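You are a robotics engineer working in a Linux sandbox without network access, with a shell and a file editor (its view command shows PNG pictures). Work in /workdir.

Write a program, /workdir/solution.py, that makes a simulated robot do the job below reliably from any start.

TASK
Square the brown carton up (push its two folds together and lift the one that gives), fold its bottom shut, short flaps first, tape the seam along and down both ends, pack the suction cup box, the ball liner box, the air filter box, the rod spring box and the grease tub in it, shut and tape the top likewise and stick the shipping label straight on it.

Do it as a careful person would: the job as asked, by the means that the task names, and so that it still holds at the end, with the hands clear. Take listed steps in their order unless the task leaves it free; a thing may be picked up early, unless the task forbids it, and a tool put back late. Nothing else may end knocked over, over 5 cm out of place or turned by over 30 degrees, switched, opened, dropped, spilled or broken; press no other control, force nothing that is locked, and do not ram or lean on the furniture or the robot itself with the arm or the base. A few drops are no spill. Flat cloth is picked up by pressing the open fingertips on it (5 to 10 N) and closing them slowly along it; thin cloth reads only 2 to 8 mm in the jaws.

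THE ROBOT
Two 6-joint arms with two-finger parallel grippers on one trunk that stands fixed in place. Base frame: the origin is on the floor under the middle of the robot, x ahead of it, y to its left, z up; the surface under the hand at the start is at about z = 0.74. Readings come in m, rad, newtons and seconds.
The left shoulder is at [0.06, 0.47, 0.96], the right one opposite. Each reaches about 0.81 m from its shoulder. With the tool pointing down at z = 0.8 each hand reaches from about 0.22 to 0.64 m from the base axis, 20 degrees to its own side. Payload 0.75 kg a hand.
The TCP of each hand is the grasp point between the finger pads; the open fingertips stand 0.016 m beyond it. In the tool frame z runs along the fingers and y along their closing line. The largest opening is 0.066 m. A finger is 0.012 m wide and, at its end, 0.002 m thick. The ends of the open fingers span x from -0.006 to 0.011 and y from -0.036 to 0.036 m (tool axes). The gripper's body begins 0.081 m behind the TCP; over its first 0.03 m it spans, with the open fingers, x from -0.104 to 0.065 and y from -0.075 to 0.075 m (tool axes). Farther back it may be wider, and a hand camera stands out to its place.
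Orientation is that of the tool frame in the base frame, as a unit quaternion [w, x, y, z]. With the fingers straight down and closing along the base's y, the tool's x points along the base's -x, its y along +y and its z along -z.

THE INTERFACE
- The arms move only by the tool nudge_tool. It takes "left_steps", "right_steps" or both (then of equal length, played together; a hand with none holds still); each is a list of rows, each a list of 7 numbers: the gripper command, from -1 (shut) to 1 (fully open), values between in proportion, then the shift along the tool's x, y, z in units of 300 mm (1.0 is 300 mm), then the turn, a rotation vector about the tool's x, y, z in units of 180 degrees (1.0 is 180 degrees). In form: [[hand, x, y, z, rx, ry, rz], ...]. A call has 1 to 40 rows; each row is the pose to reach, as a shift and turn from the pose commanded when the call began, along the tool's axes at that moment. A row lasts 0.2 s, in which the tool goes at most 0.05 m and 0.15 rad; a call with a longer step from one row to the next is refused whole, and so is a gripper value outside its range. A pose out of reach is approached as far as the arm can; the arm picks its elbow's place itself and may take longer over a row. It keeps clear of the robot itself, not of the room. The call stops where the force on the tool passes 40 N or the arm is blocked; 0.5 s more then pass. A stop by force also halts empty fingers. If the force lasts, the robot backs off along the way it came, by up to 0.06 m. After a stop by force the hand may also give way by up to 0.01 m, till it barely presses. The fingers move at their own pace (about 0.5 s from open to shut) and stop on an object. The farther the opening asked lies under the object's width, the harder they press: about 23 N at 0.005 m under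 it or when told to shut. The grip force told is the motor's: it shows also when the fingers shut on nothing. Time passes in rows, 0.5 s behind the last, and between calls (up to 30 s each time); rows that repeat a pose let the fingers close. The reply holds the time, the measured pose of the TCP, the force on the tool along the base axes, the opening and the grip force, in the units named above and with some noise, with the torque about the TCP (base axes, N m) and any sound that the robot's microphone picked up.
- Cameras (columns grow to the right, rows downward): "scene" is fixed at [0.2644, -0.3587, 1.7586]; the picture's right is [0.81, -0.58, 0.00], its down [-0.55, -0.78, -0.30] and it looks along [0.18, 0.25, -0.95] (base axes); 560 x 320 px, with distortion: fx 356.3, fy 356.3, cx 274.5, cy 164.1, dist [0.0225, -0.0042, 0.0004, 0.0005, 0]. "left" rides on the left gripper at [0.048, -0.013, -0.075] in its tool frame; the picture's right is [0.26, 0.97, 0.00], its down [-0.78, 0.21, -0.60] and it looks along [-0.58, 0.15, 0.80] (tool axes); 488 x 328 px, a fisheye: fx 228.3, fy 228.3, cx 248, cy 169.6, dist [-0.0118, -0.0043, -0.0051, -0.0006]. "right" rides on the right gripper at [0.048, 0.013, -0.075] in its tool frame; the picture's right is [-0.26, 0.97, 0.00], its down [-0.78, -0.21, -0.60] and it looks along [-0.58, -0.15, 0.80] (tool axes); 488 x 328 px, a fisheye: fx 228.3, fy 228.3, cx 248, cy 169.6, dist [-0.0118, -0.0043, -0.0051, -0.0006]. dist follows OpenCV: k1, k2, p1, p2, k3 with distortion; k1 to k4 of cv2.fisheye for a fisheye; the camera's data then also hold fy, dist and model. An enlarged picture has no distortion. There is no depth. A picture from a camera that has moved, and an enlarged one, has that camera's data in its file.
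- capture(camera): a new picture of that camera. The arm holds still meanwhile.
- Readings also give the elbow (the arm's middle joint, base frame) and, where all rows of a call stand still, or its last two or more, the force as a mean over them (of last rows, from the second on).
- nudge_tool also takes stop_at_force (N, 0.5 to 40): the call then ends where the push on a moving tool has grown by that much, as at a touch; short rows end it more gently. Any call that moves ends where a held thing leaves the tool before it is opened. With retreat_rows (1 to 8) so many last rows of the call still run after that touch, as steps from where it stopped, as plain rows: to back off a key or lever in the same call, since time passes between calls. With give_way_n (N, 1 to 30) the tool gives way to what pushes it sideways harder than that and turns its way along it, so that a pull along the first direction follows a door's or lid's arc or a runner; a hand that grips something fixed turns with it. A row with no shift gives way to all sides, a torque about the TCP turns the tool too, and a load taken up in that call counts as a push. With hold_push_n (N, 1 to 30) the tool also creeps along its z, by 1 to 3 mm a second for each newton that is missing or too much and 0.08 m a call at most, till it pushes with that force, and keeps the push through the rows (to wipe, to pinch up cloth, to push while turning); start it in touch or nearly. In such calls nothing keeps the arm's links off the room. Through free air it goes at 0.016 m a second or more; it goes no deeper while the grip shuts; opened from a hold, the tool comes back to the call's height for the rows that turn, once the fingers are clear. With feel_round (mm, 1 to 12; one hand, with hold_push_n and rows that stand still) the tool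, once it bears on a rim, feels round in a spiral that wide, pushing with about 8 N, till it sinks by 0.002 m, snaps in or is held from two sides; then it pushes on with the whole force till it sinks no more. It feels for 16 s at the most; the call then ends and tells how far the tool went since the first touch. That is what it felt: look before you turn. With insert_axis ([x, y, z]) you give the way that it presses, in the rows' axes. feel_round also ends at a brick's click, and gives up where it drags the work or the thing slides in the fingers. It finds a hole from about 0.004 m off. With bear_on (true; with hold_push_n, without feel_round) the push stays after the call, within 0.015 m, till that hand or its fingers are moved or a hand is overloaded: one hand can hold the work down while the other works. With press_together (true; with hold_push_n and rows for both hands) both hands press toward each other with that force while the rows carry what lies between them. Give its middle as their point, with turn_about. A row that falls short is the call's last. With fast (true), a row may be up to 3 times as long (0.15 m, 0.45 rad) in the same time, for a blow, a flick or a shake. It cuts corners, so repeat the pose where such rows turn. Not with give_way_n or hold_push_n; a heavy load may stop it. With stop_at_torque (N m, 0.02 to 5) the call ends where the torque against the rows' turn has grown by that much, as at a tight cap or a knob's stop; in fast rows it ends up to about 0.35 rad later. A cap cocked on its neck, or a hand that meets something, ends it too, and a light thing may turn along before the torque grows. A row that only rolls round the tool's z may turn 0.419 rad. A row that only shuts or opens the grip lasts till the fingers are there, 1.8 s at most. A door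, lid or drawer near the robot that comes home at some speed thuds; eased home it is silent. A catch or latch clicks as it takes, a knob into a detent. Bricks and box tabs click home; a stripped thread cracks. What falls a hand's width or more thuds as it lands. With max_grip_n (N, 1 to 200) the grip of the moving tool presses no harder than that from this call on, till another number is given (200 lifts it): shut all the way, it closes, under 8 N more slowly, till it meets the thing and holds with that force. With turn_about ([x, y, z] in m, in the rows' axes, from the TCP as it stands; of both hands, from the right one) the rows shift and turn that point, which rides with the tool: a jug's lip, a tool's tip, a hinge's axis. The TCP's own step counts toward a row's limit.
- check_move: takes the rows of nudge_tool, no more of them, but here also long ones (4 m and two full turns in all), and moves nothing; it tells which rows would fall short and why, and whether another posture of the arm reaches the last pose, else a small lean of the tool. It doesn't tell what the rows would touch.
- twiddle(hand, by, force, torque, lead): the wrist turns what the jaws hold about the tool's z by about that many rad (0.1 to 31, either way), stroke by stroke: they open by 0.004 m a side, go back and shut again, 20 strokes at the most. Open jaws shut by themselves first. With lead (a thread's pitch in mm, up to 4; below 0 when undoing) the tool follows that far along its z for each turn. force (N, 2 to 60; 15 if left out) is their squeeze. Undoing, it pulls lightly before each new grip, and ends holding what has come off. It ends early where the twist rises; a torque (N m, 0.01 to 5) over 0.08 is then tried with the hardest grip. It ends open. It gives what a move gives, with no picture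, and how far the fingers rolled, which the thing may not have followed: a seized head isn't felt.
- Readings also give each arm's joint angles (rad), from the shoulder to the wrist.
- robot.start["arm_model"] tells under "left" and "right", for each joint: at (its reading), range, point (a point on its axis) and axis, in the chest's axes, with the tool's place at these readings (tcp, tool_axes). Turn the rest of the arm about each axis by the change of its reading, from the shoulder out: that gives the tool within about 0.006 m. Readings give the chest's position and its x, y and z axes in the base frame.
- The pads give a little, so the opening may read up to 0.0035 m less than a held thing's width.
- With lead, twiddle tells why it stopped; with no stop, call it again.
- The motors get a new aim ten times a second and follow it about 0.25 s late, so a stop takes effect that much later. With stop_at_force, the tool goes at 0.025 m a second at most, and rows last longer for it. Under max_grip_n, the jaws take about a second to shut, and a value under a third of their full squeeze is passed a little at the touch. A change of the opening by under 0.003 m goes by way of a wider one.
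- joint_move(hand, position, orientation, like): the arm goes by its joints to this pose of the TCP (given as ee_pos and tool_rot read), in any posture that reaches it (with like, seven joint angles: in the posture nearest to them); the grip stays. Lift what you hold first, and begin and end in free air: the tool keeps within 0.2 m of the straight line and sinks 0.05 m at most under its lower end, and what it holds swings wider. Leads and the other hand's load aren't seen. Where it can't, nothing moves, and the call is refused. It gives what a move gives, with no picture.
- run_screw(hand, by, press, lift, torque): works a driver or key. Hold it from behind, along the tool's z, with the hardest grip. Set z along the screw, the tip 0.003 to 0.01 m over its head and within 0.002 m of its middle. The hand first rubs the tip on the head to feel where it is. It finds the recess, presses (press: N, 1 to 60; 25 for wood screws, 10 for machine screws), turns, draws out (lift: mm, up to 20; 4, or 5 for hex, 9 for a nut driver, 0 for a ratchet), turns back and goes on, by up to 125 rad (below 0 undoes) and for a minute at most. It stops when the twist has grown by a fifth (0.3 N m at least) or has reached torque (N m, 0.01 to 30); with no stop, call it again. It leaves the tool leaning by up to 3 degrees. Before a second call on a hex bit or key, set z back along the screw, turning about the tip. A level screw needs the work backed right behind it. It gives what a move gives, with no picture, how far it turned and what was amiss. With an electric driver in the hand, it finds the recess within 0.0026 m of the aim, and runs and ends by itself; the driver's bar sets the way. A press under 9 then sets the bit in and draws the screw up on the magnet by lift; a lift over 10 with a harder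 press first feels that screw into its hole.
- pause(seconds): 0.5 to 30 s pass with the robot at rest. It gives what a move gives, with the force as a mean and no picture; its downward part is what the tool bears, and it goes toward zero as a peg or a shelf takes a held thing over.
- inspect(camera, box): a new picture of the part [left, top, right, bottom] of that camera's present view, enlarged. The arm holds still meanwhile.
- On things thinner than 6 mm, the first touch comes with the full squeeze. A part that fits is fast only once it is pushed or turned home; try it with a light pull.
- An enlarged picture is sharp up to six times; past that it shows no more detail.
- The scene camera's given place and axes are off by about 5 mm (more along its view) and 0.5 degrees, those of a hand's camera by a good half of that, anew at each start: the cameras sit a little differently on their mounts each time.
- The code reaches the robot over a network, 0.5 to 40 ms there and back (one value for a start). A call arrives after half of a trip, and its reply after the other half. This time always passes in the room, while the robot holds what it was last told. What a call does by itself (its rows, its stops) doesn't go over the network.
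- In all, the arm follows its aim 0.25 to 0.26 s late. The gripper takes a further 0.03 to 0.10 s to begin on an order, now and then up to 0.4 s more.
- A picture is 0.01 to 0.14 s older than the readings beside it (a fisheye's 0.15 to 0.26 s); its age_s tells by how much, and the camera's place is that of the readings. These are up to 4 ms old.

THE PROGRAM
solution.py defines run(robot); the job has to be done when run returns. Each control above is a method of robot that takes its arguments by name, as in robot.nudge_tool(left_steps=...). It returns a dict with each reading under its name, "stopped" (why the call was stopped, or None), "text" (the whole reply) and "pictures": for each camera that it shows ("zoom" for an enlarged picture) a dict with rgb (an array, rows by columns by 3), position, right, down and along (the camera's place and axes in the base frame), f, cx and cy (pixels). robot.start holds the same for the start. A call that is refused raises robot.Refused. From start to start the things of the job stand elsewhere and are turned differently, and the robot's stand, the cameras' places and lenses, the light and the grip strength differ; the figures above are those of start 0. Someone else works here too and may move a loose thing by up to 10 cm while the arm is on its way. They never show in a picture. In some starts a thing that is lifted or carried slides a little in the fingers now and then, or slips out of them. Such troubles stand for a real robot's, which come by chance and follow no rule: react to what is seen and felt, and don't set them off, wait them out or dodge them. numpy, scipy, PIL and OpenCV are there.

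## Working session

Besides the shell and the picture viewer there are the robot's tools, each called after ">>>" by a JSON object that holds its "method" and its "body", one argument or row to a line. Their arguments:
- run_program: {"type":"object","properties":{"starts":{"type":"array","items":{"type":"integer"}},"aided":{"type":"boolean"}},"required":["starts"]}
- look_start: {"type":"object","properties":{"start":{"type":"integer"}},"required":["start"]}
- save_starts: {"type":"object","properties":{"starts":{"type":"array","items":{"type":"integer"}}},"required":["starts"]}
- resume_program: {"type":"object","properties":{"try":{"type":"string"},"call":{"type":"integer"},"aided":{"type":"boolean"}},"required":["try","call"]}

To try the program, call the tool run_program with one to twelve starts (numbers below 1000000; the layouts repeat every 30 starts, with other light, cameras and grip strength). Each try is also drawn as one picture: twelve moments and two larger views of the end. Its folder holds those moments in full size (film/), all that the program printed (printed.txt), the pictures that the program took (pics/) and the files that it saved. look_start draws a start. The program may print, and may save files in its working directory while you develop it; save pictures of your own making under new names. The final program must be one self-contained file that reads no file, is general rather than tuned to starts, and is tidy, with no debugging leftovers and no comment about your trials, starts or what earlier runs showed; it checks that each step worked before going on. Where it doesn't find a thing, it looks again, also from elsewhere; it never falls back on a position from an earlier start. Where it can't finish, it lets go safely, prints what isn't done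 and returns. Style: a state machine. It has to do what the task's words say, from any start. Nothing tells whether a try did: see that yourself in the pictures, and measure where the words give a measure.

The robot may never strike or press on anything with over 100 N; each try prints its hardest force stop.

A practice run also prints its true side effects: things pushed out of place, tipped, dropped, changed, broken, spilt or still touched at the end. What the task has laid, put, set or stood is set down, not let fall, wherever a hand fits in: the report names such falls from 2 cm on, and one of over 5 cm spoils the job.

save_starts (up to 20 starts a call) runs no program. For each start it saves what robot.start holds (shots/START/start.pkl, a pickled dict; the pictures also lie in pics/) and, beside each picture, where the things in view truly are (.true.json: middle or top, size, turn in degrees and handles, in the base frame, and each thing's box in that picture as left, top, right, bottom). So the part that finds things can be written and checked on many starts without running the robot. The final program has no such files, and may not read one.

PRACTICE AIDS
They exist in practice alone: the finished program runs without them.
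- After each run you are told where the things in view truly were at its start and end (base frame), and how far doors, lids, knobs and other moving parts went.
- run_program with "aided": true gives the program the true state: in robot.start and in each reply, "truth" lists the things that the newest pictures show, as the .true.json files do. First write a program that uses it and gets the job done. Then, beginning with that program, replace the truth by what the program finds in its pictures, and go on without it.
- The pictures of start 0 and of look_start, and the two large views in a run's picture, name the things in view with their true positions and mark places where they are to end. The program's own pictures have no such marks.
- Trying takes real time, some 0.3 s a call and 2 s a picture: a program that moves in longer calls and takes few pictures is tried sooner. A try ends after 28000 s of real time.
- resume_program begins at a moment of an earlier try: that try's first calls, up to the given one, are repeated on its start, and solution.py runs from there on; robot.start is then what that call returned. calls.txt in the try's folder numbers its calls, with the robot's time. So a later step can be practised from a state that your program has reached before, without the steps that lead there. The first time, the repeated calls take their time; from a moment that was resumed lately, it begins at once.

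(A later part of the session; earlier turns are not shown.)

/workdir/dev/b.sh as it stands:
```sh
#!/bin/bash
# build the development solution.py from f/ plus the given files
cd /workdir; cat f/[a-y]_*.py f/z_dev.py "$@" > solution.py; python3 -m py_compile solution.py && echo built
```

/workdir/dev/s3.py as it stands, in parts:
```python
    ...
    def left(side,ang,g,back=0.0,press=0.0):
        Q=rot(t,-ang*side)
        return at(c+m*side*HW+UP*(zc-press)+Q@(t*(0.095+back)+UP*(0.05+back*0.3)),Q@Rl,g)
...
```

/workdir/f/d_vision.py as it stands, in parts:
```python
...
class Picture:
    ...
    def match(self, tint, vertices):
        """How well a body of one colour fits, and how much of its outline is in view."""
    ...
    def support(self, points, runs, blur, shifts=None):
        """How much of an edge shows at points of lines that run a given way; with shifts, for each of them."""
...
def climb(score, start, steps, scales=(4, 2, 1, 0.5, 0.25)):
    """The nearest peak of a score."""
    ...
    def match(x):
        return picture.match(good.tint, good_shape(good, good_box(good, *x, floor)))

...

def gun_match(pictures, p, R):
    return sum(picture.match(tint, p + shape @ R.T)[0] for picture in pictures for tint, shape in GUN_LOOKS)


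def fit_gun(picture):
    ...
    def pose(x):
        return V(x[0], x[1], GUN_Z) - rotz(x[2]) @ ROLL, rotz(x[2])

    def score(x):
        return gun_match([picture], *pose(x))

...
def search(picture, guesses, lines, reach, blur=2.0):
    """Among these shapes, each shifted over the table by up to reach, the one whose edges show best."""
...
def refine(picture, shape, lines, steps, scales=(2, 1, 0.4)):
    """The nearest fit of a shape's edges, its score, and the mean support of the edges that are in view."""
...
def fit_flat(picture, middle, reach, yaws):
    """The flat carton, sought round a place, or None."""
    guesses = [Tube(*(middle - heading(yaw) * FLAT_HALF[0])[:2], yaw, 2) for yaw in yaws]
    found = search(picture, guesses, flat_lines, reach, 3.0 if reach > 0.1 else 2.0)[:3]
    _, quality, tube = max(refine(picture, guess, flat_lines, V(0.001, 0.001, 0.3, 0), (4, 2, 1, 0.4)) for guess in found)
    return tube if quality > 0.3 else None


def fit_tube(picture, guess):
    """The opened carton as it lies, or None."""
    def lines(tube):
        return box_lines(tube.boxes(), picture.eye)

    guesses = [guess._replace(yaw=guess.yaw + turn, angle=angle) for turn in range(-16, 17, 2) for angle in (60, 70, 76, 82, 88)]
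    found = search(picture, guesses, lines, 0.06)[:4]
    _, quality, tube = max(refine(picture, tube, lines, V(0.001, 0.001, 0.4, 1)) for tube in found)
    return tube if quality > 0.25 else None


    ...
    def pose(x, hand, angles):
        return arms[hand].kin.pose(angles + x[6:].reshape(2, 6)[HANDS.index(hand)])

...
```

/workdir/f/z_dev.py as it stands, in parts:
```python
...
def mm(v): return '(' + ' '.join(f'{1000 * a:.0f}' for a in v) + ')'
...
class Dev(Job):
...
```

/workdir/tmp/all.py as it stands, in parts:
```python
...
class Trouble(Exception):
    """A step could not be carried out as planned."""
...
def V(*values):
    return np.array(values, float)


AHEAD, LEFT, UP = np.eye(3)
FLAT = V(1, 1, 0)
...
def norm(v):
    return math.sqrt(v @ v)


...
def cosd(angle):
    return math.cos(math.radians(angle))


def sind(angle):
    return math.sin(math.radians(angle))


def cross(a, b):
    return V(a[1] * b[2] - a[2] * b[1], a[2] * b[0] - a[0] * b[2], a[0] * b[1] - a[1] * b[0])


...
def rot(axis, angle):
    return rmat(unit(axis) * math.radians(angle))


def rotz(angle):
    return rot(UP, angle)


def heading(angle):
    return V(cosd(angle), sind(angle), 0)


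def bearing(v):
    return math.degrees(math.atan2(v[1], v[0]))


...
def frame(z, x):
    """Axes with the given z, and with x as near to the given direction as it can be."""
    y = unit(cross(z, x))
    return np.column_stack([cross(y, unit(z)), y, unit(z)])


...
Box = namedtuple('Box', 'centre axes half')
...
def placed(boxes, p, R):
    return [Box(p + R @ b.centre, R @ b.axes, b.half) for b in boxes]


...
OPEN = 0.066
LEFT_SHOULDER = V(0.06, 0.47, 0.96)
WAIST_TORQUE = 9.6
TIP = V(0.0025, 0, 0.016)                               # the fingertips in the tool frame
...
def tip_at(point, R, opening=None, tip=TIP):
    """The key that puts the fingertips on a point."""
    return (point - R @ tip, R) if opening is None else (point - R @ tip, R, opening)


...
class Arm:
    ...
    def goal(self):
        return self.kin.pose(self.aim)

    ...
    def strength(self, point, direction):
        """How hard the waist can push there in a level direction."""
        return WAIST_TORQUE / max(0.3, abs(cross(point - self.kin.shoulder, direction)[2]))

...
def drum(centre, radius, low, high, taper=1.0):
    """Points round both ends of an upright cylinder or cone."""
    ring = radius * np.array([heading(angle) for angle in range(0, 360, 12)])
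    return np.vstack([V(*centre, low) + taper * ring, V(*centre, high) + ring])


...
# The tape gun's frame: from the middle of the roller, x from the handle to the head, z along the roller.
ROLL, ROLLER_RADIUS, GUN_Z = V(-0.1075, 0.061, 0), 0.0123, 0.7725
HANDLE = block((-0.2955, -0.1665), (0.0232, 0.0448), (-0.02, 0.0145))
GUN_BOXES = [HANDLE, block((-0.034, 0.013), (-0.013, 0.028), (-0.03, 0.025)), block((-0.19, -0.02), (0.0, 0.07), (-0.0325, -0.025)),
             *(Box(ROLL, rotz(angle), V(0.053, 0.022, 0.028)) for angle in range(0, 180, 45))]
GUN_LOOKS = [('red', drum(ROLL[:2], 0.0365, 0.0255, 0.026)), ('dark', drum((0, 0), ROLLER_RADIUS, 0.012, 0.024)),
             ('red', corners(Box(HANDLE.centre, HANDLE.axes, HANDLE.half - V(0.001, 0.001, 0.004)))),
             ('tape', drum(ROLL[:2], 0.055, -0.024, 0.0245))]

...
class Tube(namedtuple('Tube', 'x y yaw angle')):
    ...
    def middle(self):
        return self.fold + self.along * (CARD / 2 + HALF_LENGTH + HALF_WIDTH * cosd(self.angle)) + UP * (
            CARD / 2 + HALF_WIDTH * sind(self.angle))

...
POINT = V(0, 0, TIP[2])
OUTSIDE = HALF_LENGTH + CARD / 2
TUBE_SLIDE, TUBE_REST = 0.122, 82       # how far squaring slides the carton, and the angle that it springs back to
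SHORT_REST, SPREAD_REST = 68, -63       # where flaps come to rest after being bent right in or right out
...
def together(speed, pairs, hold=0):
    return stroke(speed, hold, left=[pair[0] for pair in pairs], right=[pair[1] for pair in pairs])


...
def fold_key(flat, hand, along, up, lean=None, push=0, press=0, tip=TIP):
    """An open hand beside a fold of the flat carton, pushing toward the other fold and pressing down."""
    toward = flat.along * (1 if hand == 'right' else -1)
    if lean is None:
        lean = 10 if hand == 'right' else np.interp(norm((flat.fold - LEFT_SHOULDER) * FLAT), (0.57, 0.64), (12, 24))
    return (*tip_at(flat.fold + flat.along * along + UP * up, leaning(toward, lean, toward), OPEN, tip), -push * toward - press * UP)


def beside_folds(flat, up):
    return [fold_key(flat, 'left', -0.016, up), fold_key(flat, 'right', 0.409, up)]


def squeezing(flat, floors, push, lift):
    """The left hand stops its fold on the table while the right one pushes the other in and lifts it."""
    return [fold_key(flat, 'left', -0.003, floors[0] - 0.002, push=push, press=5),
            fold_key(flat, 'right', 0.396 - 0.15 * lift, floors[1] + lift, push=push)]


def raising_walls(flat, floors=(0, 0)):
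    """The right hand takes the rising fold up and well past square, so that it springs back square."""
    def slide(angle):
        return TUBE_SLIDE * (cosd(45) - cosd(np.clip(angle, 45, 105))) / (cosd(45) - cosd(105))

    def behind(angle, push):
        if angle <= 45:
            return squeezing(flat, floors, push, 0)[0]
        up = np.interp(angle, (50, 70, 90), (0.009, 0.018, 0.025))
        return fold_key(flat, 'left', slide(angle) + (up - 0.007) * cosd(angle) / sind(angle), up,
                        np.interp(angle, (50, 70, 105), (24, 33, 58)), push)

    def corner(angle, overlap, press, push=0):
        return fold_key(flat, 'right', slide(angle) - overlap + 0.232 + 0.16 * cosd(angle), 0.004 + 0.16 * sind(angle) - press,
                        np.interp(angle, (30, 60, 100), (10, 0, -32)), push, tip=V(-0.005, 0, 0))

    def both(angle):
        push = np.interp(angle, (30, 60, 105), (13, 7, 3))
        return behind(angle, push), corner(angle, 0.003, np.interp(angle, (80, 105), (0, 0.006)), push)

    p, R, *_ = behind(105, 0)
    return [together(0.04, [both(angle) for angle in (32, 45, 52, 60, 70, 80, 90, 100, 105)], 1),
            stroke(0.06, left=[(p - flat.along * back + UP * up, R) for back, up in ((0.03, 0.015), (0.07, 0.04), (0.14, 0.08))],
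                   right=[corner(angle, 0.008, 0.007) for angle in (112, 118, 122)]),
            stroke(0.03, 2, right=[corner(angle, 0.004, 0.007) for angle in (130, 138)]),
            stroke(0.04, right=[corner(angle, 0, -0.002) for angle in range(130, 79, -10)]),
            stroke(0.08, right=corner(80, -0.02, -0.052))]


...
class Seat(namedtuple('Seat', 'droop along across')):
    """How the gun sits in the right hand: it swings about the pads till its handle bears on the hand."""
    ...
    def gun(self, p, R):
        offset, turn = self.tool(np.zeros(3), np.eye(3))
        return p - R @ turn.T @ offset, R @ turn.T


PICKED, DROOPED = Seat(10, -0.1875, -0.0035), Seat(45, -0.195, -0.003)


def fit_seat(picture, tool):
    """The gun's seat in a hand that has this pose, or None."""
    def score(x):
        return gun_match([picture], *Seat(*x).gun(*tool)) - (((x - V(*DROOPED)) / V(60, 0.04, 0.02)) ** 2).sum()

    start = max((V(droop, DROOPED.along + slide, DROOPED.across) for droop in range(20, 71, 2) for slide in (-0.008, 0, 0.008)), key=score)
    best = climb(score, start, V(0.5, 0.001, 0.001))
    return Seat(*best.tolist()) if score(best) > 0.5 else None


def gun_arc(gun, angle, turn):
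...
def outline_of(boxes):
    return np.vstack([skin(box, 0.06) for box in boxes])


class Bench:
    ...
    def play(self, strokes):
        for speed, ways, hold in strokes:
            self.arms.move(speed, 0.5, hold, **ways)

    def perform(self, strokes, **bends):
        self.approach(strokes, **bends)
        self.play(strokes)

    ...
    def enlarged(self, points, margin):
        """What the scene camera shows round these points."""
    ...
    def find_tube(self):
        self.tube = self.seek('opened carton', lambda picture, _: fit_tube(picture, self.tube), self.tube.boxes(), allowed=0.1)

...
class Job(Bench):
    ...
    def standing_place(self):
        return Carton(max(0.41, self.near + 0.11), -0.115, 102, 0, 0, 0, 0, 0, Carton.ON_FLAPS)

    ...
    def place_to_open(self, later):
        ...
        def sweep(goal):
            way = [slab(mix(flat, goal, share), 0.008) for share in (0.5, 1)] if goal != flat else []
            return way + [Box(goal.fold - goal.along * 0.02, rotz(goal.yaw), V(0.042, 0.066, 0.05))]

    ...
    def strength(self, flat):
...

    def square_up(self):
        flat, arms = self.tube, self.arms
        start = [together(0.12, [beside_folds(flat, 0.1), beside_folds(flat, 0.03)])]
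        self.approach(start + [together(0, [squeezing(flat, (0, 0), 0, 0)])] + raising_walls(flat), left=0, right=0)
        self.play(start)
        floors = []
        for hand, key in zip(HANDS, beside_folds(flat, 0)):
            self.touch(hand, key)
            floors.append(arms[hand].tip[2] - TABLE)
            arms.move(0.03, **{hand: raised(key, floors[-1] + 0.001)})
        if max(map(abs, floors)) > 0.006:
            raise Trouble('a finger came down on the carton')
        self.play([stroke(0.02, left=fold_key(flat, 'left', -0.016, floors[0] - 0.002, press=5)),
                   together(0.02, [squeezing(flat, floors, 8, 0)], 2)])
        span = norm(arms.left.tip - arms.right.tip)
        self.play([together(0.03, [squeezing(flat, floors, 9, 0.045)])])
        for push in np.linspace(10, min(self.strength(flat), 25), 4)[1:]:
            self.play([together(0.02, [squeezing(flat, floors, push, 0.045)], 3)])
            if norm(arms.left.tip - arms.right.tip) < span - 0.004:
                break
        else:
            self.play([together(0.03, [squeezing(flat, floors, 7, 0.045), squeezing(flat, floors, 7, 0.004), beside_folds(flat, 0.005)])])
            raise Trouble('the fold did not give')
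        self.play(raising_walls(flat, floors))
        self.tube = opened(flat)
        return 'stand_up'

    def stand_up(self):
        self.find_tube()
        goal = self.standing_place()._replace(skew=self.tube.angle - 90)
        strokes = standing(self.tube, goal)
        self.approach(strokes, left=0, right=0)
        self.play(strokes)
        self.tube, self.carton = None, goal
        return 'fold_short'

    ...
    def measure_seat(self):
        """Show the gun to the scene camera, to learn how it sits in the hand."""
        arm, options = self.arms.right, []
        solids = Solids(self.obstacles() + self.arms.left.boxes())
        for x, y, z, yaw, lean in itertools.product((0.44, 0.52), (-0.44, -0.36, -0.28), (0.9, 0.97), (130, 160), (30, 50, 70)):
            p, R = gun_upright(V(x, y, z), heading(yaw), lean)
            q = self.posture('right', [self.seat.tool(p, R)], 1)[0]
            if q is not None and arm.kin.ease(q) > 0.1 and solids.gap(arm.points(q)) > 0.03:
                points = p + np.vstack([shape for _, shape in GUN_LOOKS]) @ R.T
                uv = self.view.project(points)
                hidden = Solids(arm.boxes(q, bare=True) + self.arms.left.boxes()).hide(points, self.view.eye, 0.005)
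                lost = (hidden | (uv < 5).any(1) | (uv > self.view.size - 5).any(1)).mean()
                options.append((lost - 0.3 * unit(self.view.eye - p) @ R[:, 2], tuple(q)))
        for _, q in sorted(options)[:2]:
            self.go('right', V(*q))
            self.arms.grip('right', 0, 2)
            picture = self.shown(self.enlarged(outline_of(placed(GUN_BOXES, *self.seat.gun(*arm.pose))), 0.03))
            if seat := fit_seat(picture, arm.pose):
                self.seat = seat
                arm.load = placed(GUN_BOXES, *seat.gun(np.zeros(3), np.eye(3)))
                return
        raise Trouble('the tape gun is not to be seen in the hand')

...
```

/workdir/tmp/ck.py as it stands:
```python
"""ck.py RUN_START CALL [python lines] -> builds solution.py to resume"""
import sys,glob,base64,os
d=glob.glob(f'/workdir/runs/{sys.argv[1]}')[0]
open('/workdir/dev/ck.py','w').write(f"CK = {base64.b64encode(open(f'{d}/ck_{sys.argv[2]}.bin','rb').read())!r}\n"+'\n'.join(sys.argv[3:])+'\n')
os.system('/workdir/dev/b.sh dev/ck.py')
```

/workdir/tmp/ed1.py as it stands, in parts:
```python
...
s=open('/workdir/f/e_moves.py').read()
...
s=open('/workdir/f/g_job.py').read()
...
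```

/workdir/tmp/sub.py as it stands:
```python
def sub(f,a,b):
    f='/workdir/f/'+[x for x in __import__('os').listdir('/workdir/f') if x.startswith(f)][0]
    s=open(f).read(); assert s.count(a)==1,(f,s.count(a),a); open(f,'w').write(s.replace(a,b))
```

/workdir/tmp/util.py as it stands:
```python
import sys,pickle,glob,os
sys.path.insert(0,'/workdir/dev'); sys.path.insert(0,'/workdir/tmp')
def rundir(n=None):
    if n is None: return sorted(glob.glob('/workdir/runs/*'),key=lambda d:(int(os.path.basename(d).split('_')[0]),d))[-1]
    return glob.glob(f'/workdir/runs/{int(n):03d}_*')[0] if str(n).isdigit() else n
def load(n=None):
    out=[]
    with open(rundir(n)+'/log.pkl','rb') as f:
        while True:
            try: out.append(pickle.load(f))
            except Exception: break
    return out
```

```bash
cd /workdir; for s in 3 12 9; do echo "## $s"; awk '/ stand_up /{f=1} f{print} /fold_short/{if(f)exit}' runs/067_start$s/out.txt | cut -c1-260 | grep -v '^  [0-9]* s '; done
```

```text
## 3
== 194 stand_up t=260 cpu=23
  196 SEE opened carton (379 -112) yaw -85.1 angle 88 ERR (3 -10) -0.1 true lw83 lb-0 lt-0 bb0 rb-0 bw97 rw83 fb0 ft0 q 0.41 cpu 1.8
  202 m L (381 -88 822) lag(2 1 1) F(-2 5 3) w66 | R (401 -379 822) lag(-1 -1 0) F(1 -2 3) w0 
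  203 m L (388 -120 823) lag(7 4 1) F(-2 9 3) w66 | R (401 -349 820) lag(2 -5 -1) F(4 -3 -4) w0 >> C(449 -232 849)10 lw63
  204 m L (386 -8 889) lag(1 -0 3) F(-4 3 2) w66 | R (435 -228 887) lag(2 -5 2) F(-6 -3 2) w0 >> C(384 -82 922)124 ft5 lw52
  205 m L (389 -7 877) lag(3 1 6) F(-3 5 5) w65 | R (441 -229 880) lag(8 -6 10) F(1 -6 10) w0 >> C(389 -79 923)125 bb7 lw50 rb-3
  206 m L (377 24 869) lag(-1 -2 -2) F(6 -2 -4) w66 | R (439 -257 871) lag(-0 -0 0) F(-6 -1 0) w0 >> C(341 -121 870)133 bb1 ft3 lw62 rb2
  207 m L (376 42 951) lag(1 1 0) F(5 -3 -2) w66 | R (442 -271 949) lag(-1 1 -1) F(-0 -0 -3) w0 >> C(342 -122 823)129 lw72
== 207 fold_short t=284 cpu=25
## 12
== 215 stand_up t=283 cpu=20
  217 SEE opened carton (383 -170) yaw -92.3 angle 84 ERR (1 3) -0.3 true lw84 lb-0 lt-0 bw96 bb0 rw84 rb0 bt0 q 0.71 cpu 2.3
  223 m L (386 -153 822) lag(1 -0 1) F(-1 5 3) w66 | R (373 -442 823) lag(0 1 2) F(1 -1 3) w0 
  224 m L (398 -180 824) lag(15 8 3) F(-5 17 5) w66 | R (378 -423 822) lag(4 -15 1) F(2 -12 -3) w0 >> C(347 -301 823)89 lw90
  225 m L (389 -3 885) lag(4 5 -1) F(-0 5 2) w66 | R (439 -235 883) lag(6 -13 -2) F(-4 -6 -0) w0 >> C(426 -103 926)111 lw76
  226 m L (388 -4 870) lag(2 4 -0) F(-1 3 2) w66 | R (435 -225 872) lag(3 -3 2) F(1 -2 3) w0 >> C(436 -82 917)120 lw66
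  227 m L (377 25 869) lag(-1 -1 -2) F(4 -4 -3) w66 | R (438 -256 870) lag(-1 1 -0) F(-5 -1 1) w0 
  228 m L (377 42 948) lag(1 1 -2) F(5 -2 -2) w66 | R (441 -271 950) lag(-2 1 -1) F(0 1 -3) w0 
== 228 fold_short t=310 cpu=23
## 9
== 126 stand_up t=153 cpu=13
  128 SEE opened carton (345 -80) yaw -89.1 angle 70 ERR~ -0.1 true lw84 lb-0 lt-0 bw96 rw84 bb0 rb0 bt0 rt0 q 0.51 cpu 1.7
  134 m L (348 -81 818) lag(1 0 2) F(-2 5 3) w66 | R (349 -372 817) lag(-2 -0 1) F(1 -1 3) w0 
  135 m L (356 -111 819) lag(9 6 2) F(-6 19 8) w66 | R (358 -353 816) lag(8 -16 -1) F(4 -14 -4) w0 >> C(320 -229 824)94
  136 m L (390 -2 882) lag(4 6 -3) F(-6 9 2) w66 | R (440 -239 882) lag(8 -16 -3) F(-5 -7 0) w0 >> C(421 -118 930)103 lw88
  137 m L (392 -1 870) lag(6 7 -0) F(-4 10 4) w66 | R (441 -238 872) lag(8 -15 2) F(2 -6 5) w0 >> C(423 -117 919)102
  138 m L (377 26 868) lag(-1 0 -2) F(5 -3 -4) w66 | R (438 -256 870) lag(-2 1 0) F(-5 -0 1) w0 >> C(419 -113 916)103
  139 m L (377 41 949) lag(1 -0 -2) F(5 -3 -3) w66 | R (443 -271 949) lag(-0 0 -1) F(-1 0 -2) w0 
== 139 fold_short t=178 cpu=16
```

```bash
cd /workdir; cat > tmp/p1.py <<'EOF'
from sub import sub
sub('b_','LEFT_SHOULDER = V(0.06, 0.47, 0.96)\n','')
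sub('e_',"lean = 10 if hand == 'right' else np.interp(norm((flat.fold - LEFT_SHOULDER) * FLAT), (0.57, 0.64), (12, 24))","lean = 8 if hand == 'right' else 27")
sub('e_',"np.interp(angle, (50, 70, 105), (24, 33, 58))","np.interp(angle, (50, 70, 105), (27, 33, 58))")
sub('e_',"np.interp(angle, (30, 60, 100), (10, 0, -32))","np.interp(angle, (30, 60, 100), (8, 0, -32))")
sub('e_',"for angle in (130, 138)]","for angle in (128, 134)]")
sub('e_',"range(130, 79, -10)","range(124, 79, -11)")
sub('e_',"TUBE_SLIDE, TUBE_REST = 0.122, 82 ","TUBE_SLIDE, TUBE_REST = 0.122, 84 ")
sub('g_',"Box(goal.fold - goal.along * 0.02, rotz(goal.yaw), V(0.042, 0.066, 0.05))","Box(goal.fold - goal.along * 0.027, rotz(goal.yaw), V(0.048, 0.066, 0.05))")
sub('g_',"""        self.play([together(0.03, [squeezing(flat, floors, 9, 0.045)])])
        for push in np.linspace(10, min(self.strength(flat), 25), 4)[1:]:
            self.play([together(0.02, [squeezing(flat, floors, push, 0.045)], 3)])
            if norm(arms.left.tip - arms.right.tip) < span - 0.004:
                break
        else:
            self.play([together(0.03, [squeezing(flat, floors, 7, 0.045), squeezing(flat, floors, 7, 0.004), beside_folds(flat, 0.005)])])
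            raise Trouble('the fold did not give')
""","""        for push in np.linspace(14, min(self.strength(flat), 22), 3):
            self.play([together(0.03, [squeezing(flat, floors, 9, 0.03), squeezing(flat, floors, push, 0.03)], 2),
                       together(0.02, [squeezing(flat, floors, push, 0.055)], 2)])
            if norm(arms.left.tip - arms.right.tip) < span - 0.0055:
                break
        else:
            self.play([together(0.03, [squeezing(flat, floors, 7, 0.055), squeezing(flat, floors, 7, 0.004), beside_folds(flat, 0.005)])])
            raise Trouble('the fold did not give')
""")
sub('d_',"return tube if quality > 0.3 else None","return tube if quality > 0.42 else None")
sub('d_',"""    guesses = [guess._replace(yaw=guess.yaw + turn, angle=angle) for turn in range(-16, 17, 2) for angle in (60, 70, 76, 82, 88)]
    found = search(picture, guesses, lines, 0.06)[:4]
    _, quality, tube = max(refine(picture, tube, lines, V(0.001, 0.001, 0.4, 1)) for tube in found)""",
"""    found = search(picture, [guess._replace(yaw=guess.yaw + turn) for turn in range(-16, 17, 2)], lines, 0.06)[:4]
    _, quality, tube = max(refine(picture, tube, lines, V(0.001, 0.001, 0.4, 0)) for tube in found)""")
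sub('g_',"goal = self.standing_place()._replace(skew=self.tube.angle - 90)","goal = self.standing_place()")
sub('e_','''def fit_seat(picture, tool):
    """The gun's seat in a hand that has this pose, or None."""
    def score(x):
        return gun_match([picture], *Seat(*x).gun(*tool)) - (((x - V(*DROOPED)) / V(60, 0.04, 0.02)) ** 2).sum()

    start = max((V(droop, DROOPED.along + slide, DROOPED.across) for droop in range(20, 71, 2) for slide in (-0.008, 0, 0.008)), key=score)
    best = climb(score, start, V(0.5, 0.001, 0.001))
    return Seat(*best.tolist()) if score(best) > 0.5 else None
''','''def fit_seat(picture, tool):
    """The gun's seat in a hand that has this pose, or None."""
    def score(x):
        p, R = Seat(*x).gun(*tool)
        return picture.support(*roll_lines(p, R, picture.eye), 1.5).mean() + gun_match(picture, p, R, GUN_LOOKS[2:])

    starts = itertools.product(range(30, 71, 2), (-0.203, -0.195, -0.187), (-0.009, -0.003, 0.003, 0.009))
    best = climb(score, max(starts, key=score), V(0.5, 0.001, 0.001))
    return Seat(*best.tolist()) if score(best) > 0.7 else None
''')
sub('d_','''def gun_match(pictures, p, R):
    return sum(picture.match(tint, p + shape @ R.T)[0] for picture in pictures for tint, shape in GUN_LOOKS)
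''','''def gun_match(picture, p, R, looks):
    return sum(picture.match(tint, p + shape @ R.T)[0] for tint, shape in looks)


def roll_lines(p, R, eye):
    """Points on the rims and sides of the tape roll that show from the eye, and the way that each line runs."""
    eye, points, runs = (eye - p) @ R - ROLL, [], []
    ring = np.array([heading(angle) for angle in range(0, 360, 4)])
    for side in (1, -1):
        shown = ring[(ring @ eye > ROLL_RADIUS) | (side * eye[2] > 0.024)]
        tangent = heading(bearing(eye) + side * math.degrees(math.acos(ROLL_RADIUS / norm(eye * FLAT))))
        points += [ROLL_RADIUS * shown + UP * side * 0.024, ROLL_RADIUS * tangent + np.linspace(-0.022, 0.022, 12)[:, None] * UP]
        runs += [np.cross(UP, shown), np.tile(UP, (12, 1))]
    return p + (ROLL + np.vstack(points)) @ R.T, np.vstack(runs) @ R.T
''')
sub('d_',"return gun_match([picture], *pose(x))","return gun_match(picture, *pose(x), GUN_LOOKS)")
sub('c_',"ROLL, ROLLER_RADIUS, GUN_Z = V(-0.1075, 0.061, 0), 0.0123, 0.7725","ROLL, ROLL_RADIUS, ROLLER_RADIUS, GUN_Z = V(-0.1075, 0.061, 0), 0.055, 0.0123, 0.7725")
sub('c_',"drum(ROLL[:2], 0.055, -0.024, 0.0245)","drum(ROLL[:2], ROLL_RADIUS, -0.024, 0.0245)")
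sub('g_',"picture = self.shown(self.enlarged(outline_of(placed(GUN_BOXES, *self.seat.gun(*arm.pose))), 0.03))","picture = self.shown(self.enlarged(outline_of(placed(GUN_BOXES, *self.seat.gun(*arm.pose))), 0.03), masked=False)")
sub('e_',"PICKED, DROOPED = Seat(10, -0.1875, -0.0035), Seat(45, -0.195, -0.003)","PICKED, DROOPED = Seat(10, -0.1875, -0.0035), Seat(48, -0.195, -0.004)")
EOF
cd tmp; python3 p1.py; cat tr.py; cd ..
cat > dev/x3.py <<'EOF'
def show(s):
    T = s.arms.robot.now
    print('     ', ' '.join(f"{n.split()[2][0]}{n.split()[3][0]}{mm(t['pivot'])}{t['now']:.0f}" for n, t in T.items() if n.startswith('brown carton ') and 'pivot' in t))
def probe(s):
    for cone, flip, opening in ((42, 1, 0), (20, 1, 0), (30, 1, OPEN)):
        s.find_tube(); tube = s.tube
        def both(z, gap, push=0, rz=0):
            along, keys = tube.along, []
            centre = tube.middle * FLAT + UP * z
            for inward, turn, c, o, f, dz in ((along, -45, 30, OPEN, 1, 0), (-along, -13, cone, opening, flip, rz)):
                side = rot(-along, turn) @ UP
                R = frame(inward * cosd(c) - side * sind(c), -side * f)
                keys.append((*tip_at(centre + UP * dz - inward * (OUTSIDE + gap), R, o, POINT), inward * push))
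            return keys
        low = tube.middle[2]
        print('VARIANT', cone, flip, opening)
        s.perform([together(0.1, [both(low + 0.08, 0.035), both(low, 0.025)])], left=0, right=0); show(s)
        for gap, push in ((0.005, 0), (0, 0), (-0.002, 3), (-0.002, 6), (-0.002, 9)):
            s.play([together(0.02, [both(low, gap, push)], 2)]); show(s)
        for rz in (0.01, 0.02, -0.01):
            s.play([together(0.02, [both(low + 0.03, -0.002, 9, rz)], 2)]); show(s)
        s.play([together(0.02, [both(low, -0.002, 9), both(low, 0.025)]), together(0.1, [both(low + 0.08, 0.035)])]); show(s)
    return 'done'
Dev.stand_up = probe
EOF
python3 tmp/ck.py 067_start3 194 "$(cat dev/x3.py)"
```

```text
"""tr.py RUNDIR call... : carton truth at calls"""
import sys
from util import *
L=load(glob.glob('/workdir/runs/'+sys.argv[1])[0])
for n in map(int,sys.argv[2:]):
    r=L[n][2]; print('--',n,L[n][0])
    for t in sorted(r['truth'],key=lambda t:t['name']):
        if t['name'].startswith('brown') and 'flap' not in t['name']: print('  ',t['name'][6:],{k:v for k,v in t.items() if k in('centre','top','yaw','tilt','pivot','axis','now')})
built
```

>>> {"method": "resume_program", "body": {
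  "try": "067_start3",
  "call": 194,
  "aided": true
}}

```text
start 3: the program ran to its end; ended at 357 s after 54 calls; force stops 0; side effects: none; picture: runs/068_start3/film.png
truly, at the start (base frame, m): brown carton middle [0.375, -0.109, 0.742], turned -79.0 degrees; suction cup box middle [0.321, 0.086, 0.76], turned -106.0 degrees; brown carton inside top [0.332, -0.117, 0.823], turned -79.0 degrees; ball liner box middle [0.423, 0.174, 0.755], turned -121.0 degrees; air filter box middle [0.583, -0.013, 0.76], turned -66.0 degrees; rod spring box middle [0.436, 0.08, 0.754], turned -14.0 degrees; grease tub middle [0.582, -0.104, 0.759], turned 103.0 degrees; shipping label middle [0.659, 0.156, 0.815], turned -72.0 degrees; brown carton left bottom flap middle [0.283, -0.09, 0.748], turned to 0.0 degrees (shut 90.0, open 0.0); brown carton front bottom flap middle [0.286, -0.126, 0.742], turned to 0.0 degrees (shut 90.0, open 0.0); brown carton left wall middle [0.369, -0.074, 0.748], turned to 2.0 degrees (shut 90.0, open 0.0); brown carton back bottom flap middle [0.315, -0.283, 0.751], turned to 0.0 degrees (shut 90.0, open 0.0); brown carton back wall middle [0.405, -0.266, 0.751], turned to 178.0 degrees (shut 90.0, open 0.0); brown carton left top flap middle [0.455, -0.058, 0.748], turned to 0.0 degrees (shut 90.0, open 0.0); brown carton front top flap middle [0.465, -0.092, 0.742], turned to 0.0 degrees (shut 90.0, open 0.0); brown carton back top flap middle [0.494, -0.249, 0.751], turned to 0.0 degrees (shut 90.0, open 0.0)
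truly, at the end (base frame, m): brown carton middle [0.38, -0.209, 0.742], turned -65.0 degrees; suction cup box middle [0.529, 0.21, 0.76], turned 180.0 degrees; ball liner box middle [0.423, 0.174, 0.755], turned -121.0 degrees; air filter box middle [0.63, -0.269, 0.76], turned -30.0 degrees; rod spring box middle [0.329, 0.207, 0.754], turned 150.0 degrees; grease tub middle [0.652, -0.369, 0.759], turned 39.0 degrees; shipping label middle [0.659, 0.156, 0.815], turned -72.0 degrees; brown carton left wall middle [0.344, -0.131, 0.818], turned to 67.2 degrees (shut 90.0, open 0.0); brown carton right wall middle [0.442, -0.343, 0.817], turned to 67.2 degrees (shut 90.0, open 0.0); brown carton left top flap middle [0.423, -0.095, 0.818], turned to -0.0 degrees (shut 90.0, open 0.0); brown carton right bottom flap middle [0.362, -0.38, 0.817], turned to 0.0 degrees (shut 90.0, open 0.0); brown carton left bottom flap middle [0.264, -0.168, 0.818], turned to -0.0 degrees (shut 90.0, open 0.0); brown carton back wall middle [0.406, -0.265, 0.893], turned to 112.8 degrees (shut 90.0, open 0.0); brown carton back bottom flap middle [0.323, -0.304, 0.893], turned to 0.7 degrees (shut 90.0, open 0.0); brown carton right top flap middle [0.521, -0.307, 0.817], turned to -0.0 degrees (shut 90.0, open 0.0); red tape gun middle [0.493, -0.443, 0.769], turned 15.0 degrees
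truly, parts that move: brown carton left bottom flap turns from 90 (shut) to 0 (open) degrees: 0 at the start, 0 to 0 on the way, -0 at the end; brown carton front bottom flap turns from 90 (shut) to 0 (open) degrees: 0 at the start, 0 to 0.5 on the way, 0.5 at the end; brown carton left wall turns from 90 (shut) to 0 (open) degrees: 2 at the start, 2 to 135.1 on the way, 67.2 at the end; brown carton back bottom flap turns from 90 (shut) to 0 (open) degrees: 0 at the start, 0 to 0.7 on the way, 0.7 at the end; brown carton back wall turns from 90 (shut) to 0 (open) degrees: 178 at the start, 45 to 178 on the way, 112.8 at the end; brown carton left top flap turns from 90 (shut) to 0 (open) degrees: 0 at the start, 0 to 0 on the way, -0 at the end; brown carton front top flap turns from 90 (shut) to 0 (open) degrees: 0 at the start, 0 to 0.2 on the way, 0.2 at the end; brown carton back top flap turns from 90 (shut) to 0 (open) degrees: 0 at the start, 0 to 0.1 on the way, 0.1 at the end
```

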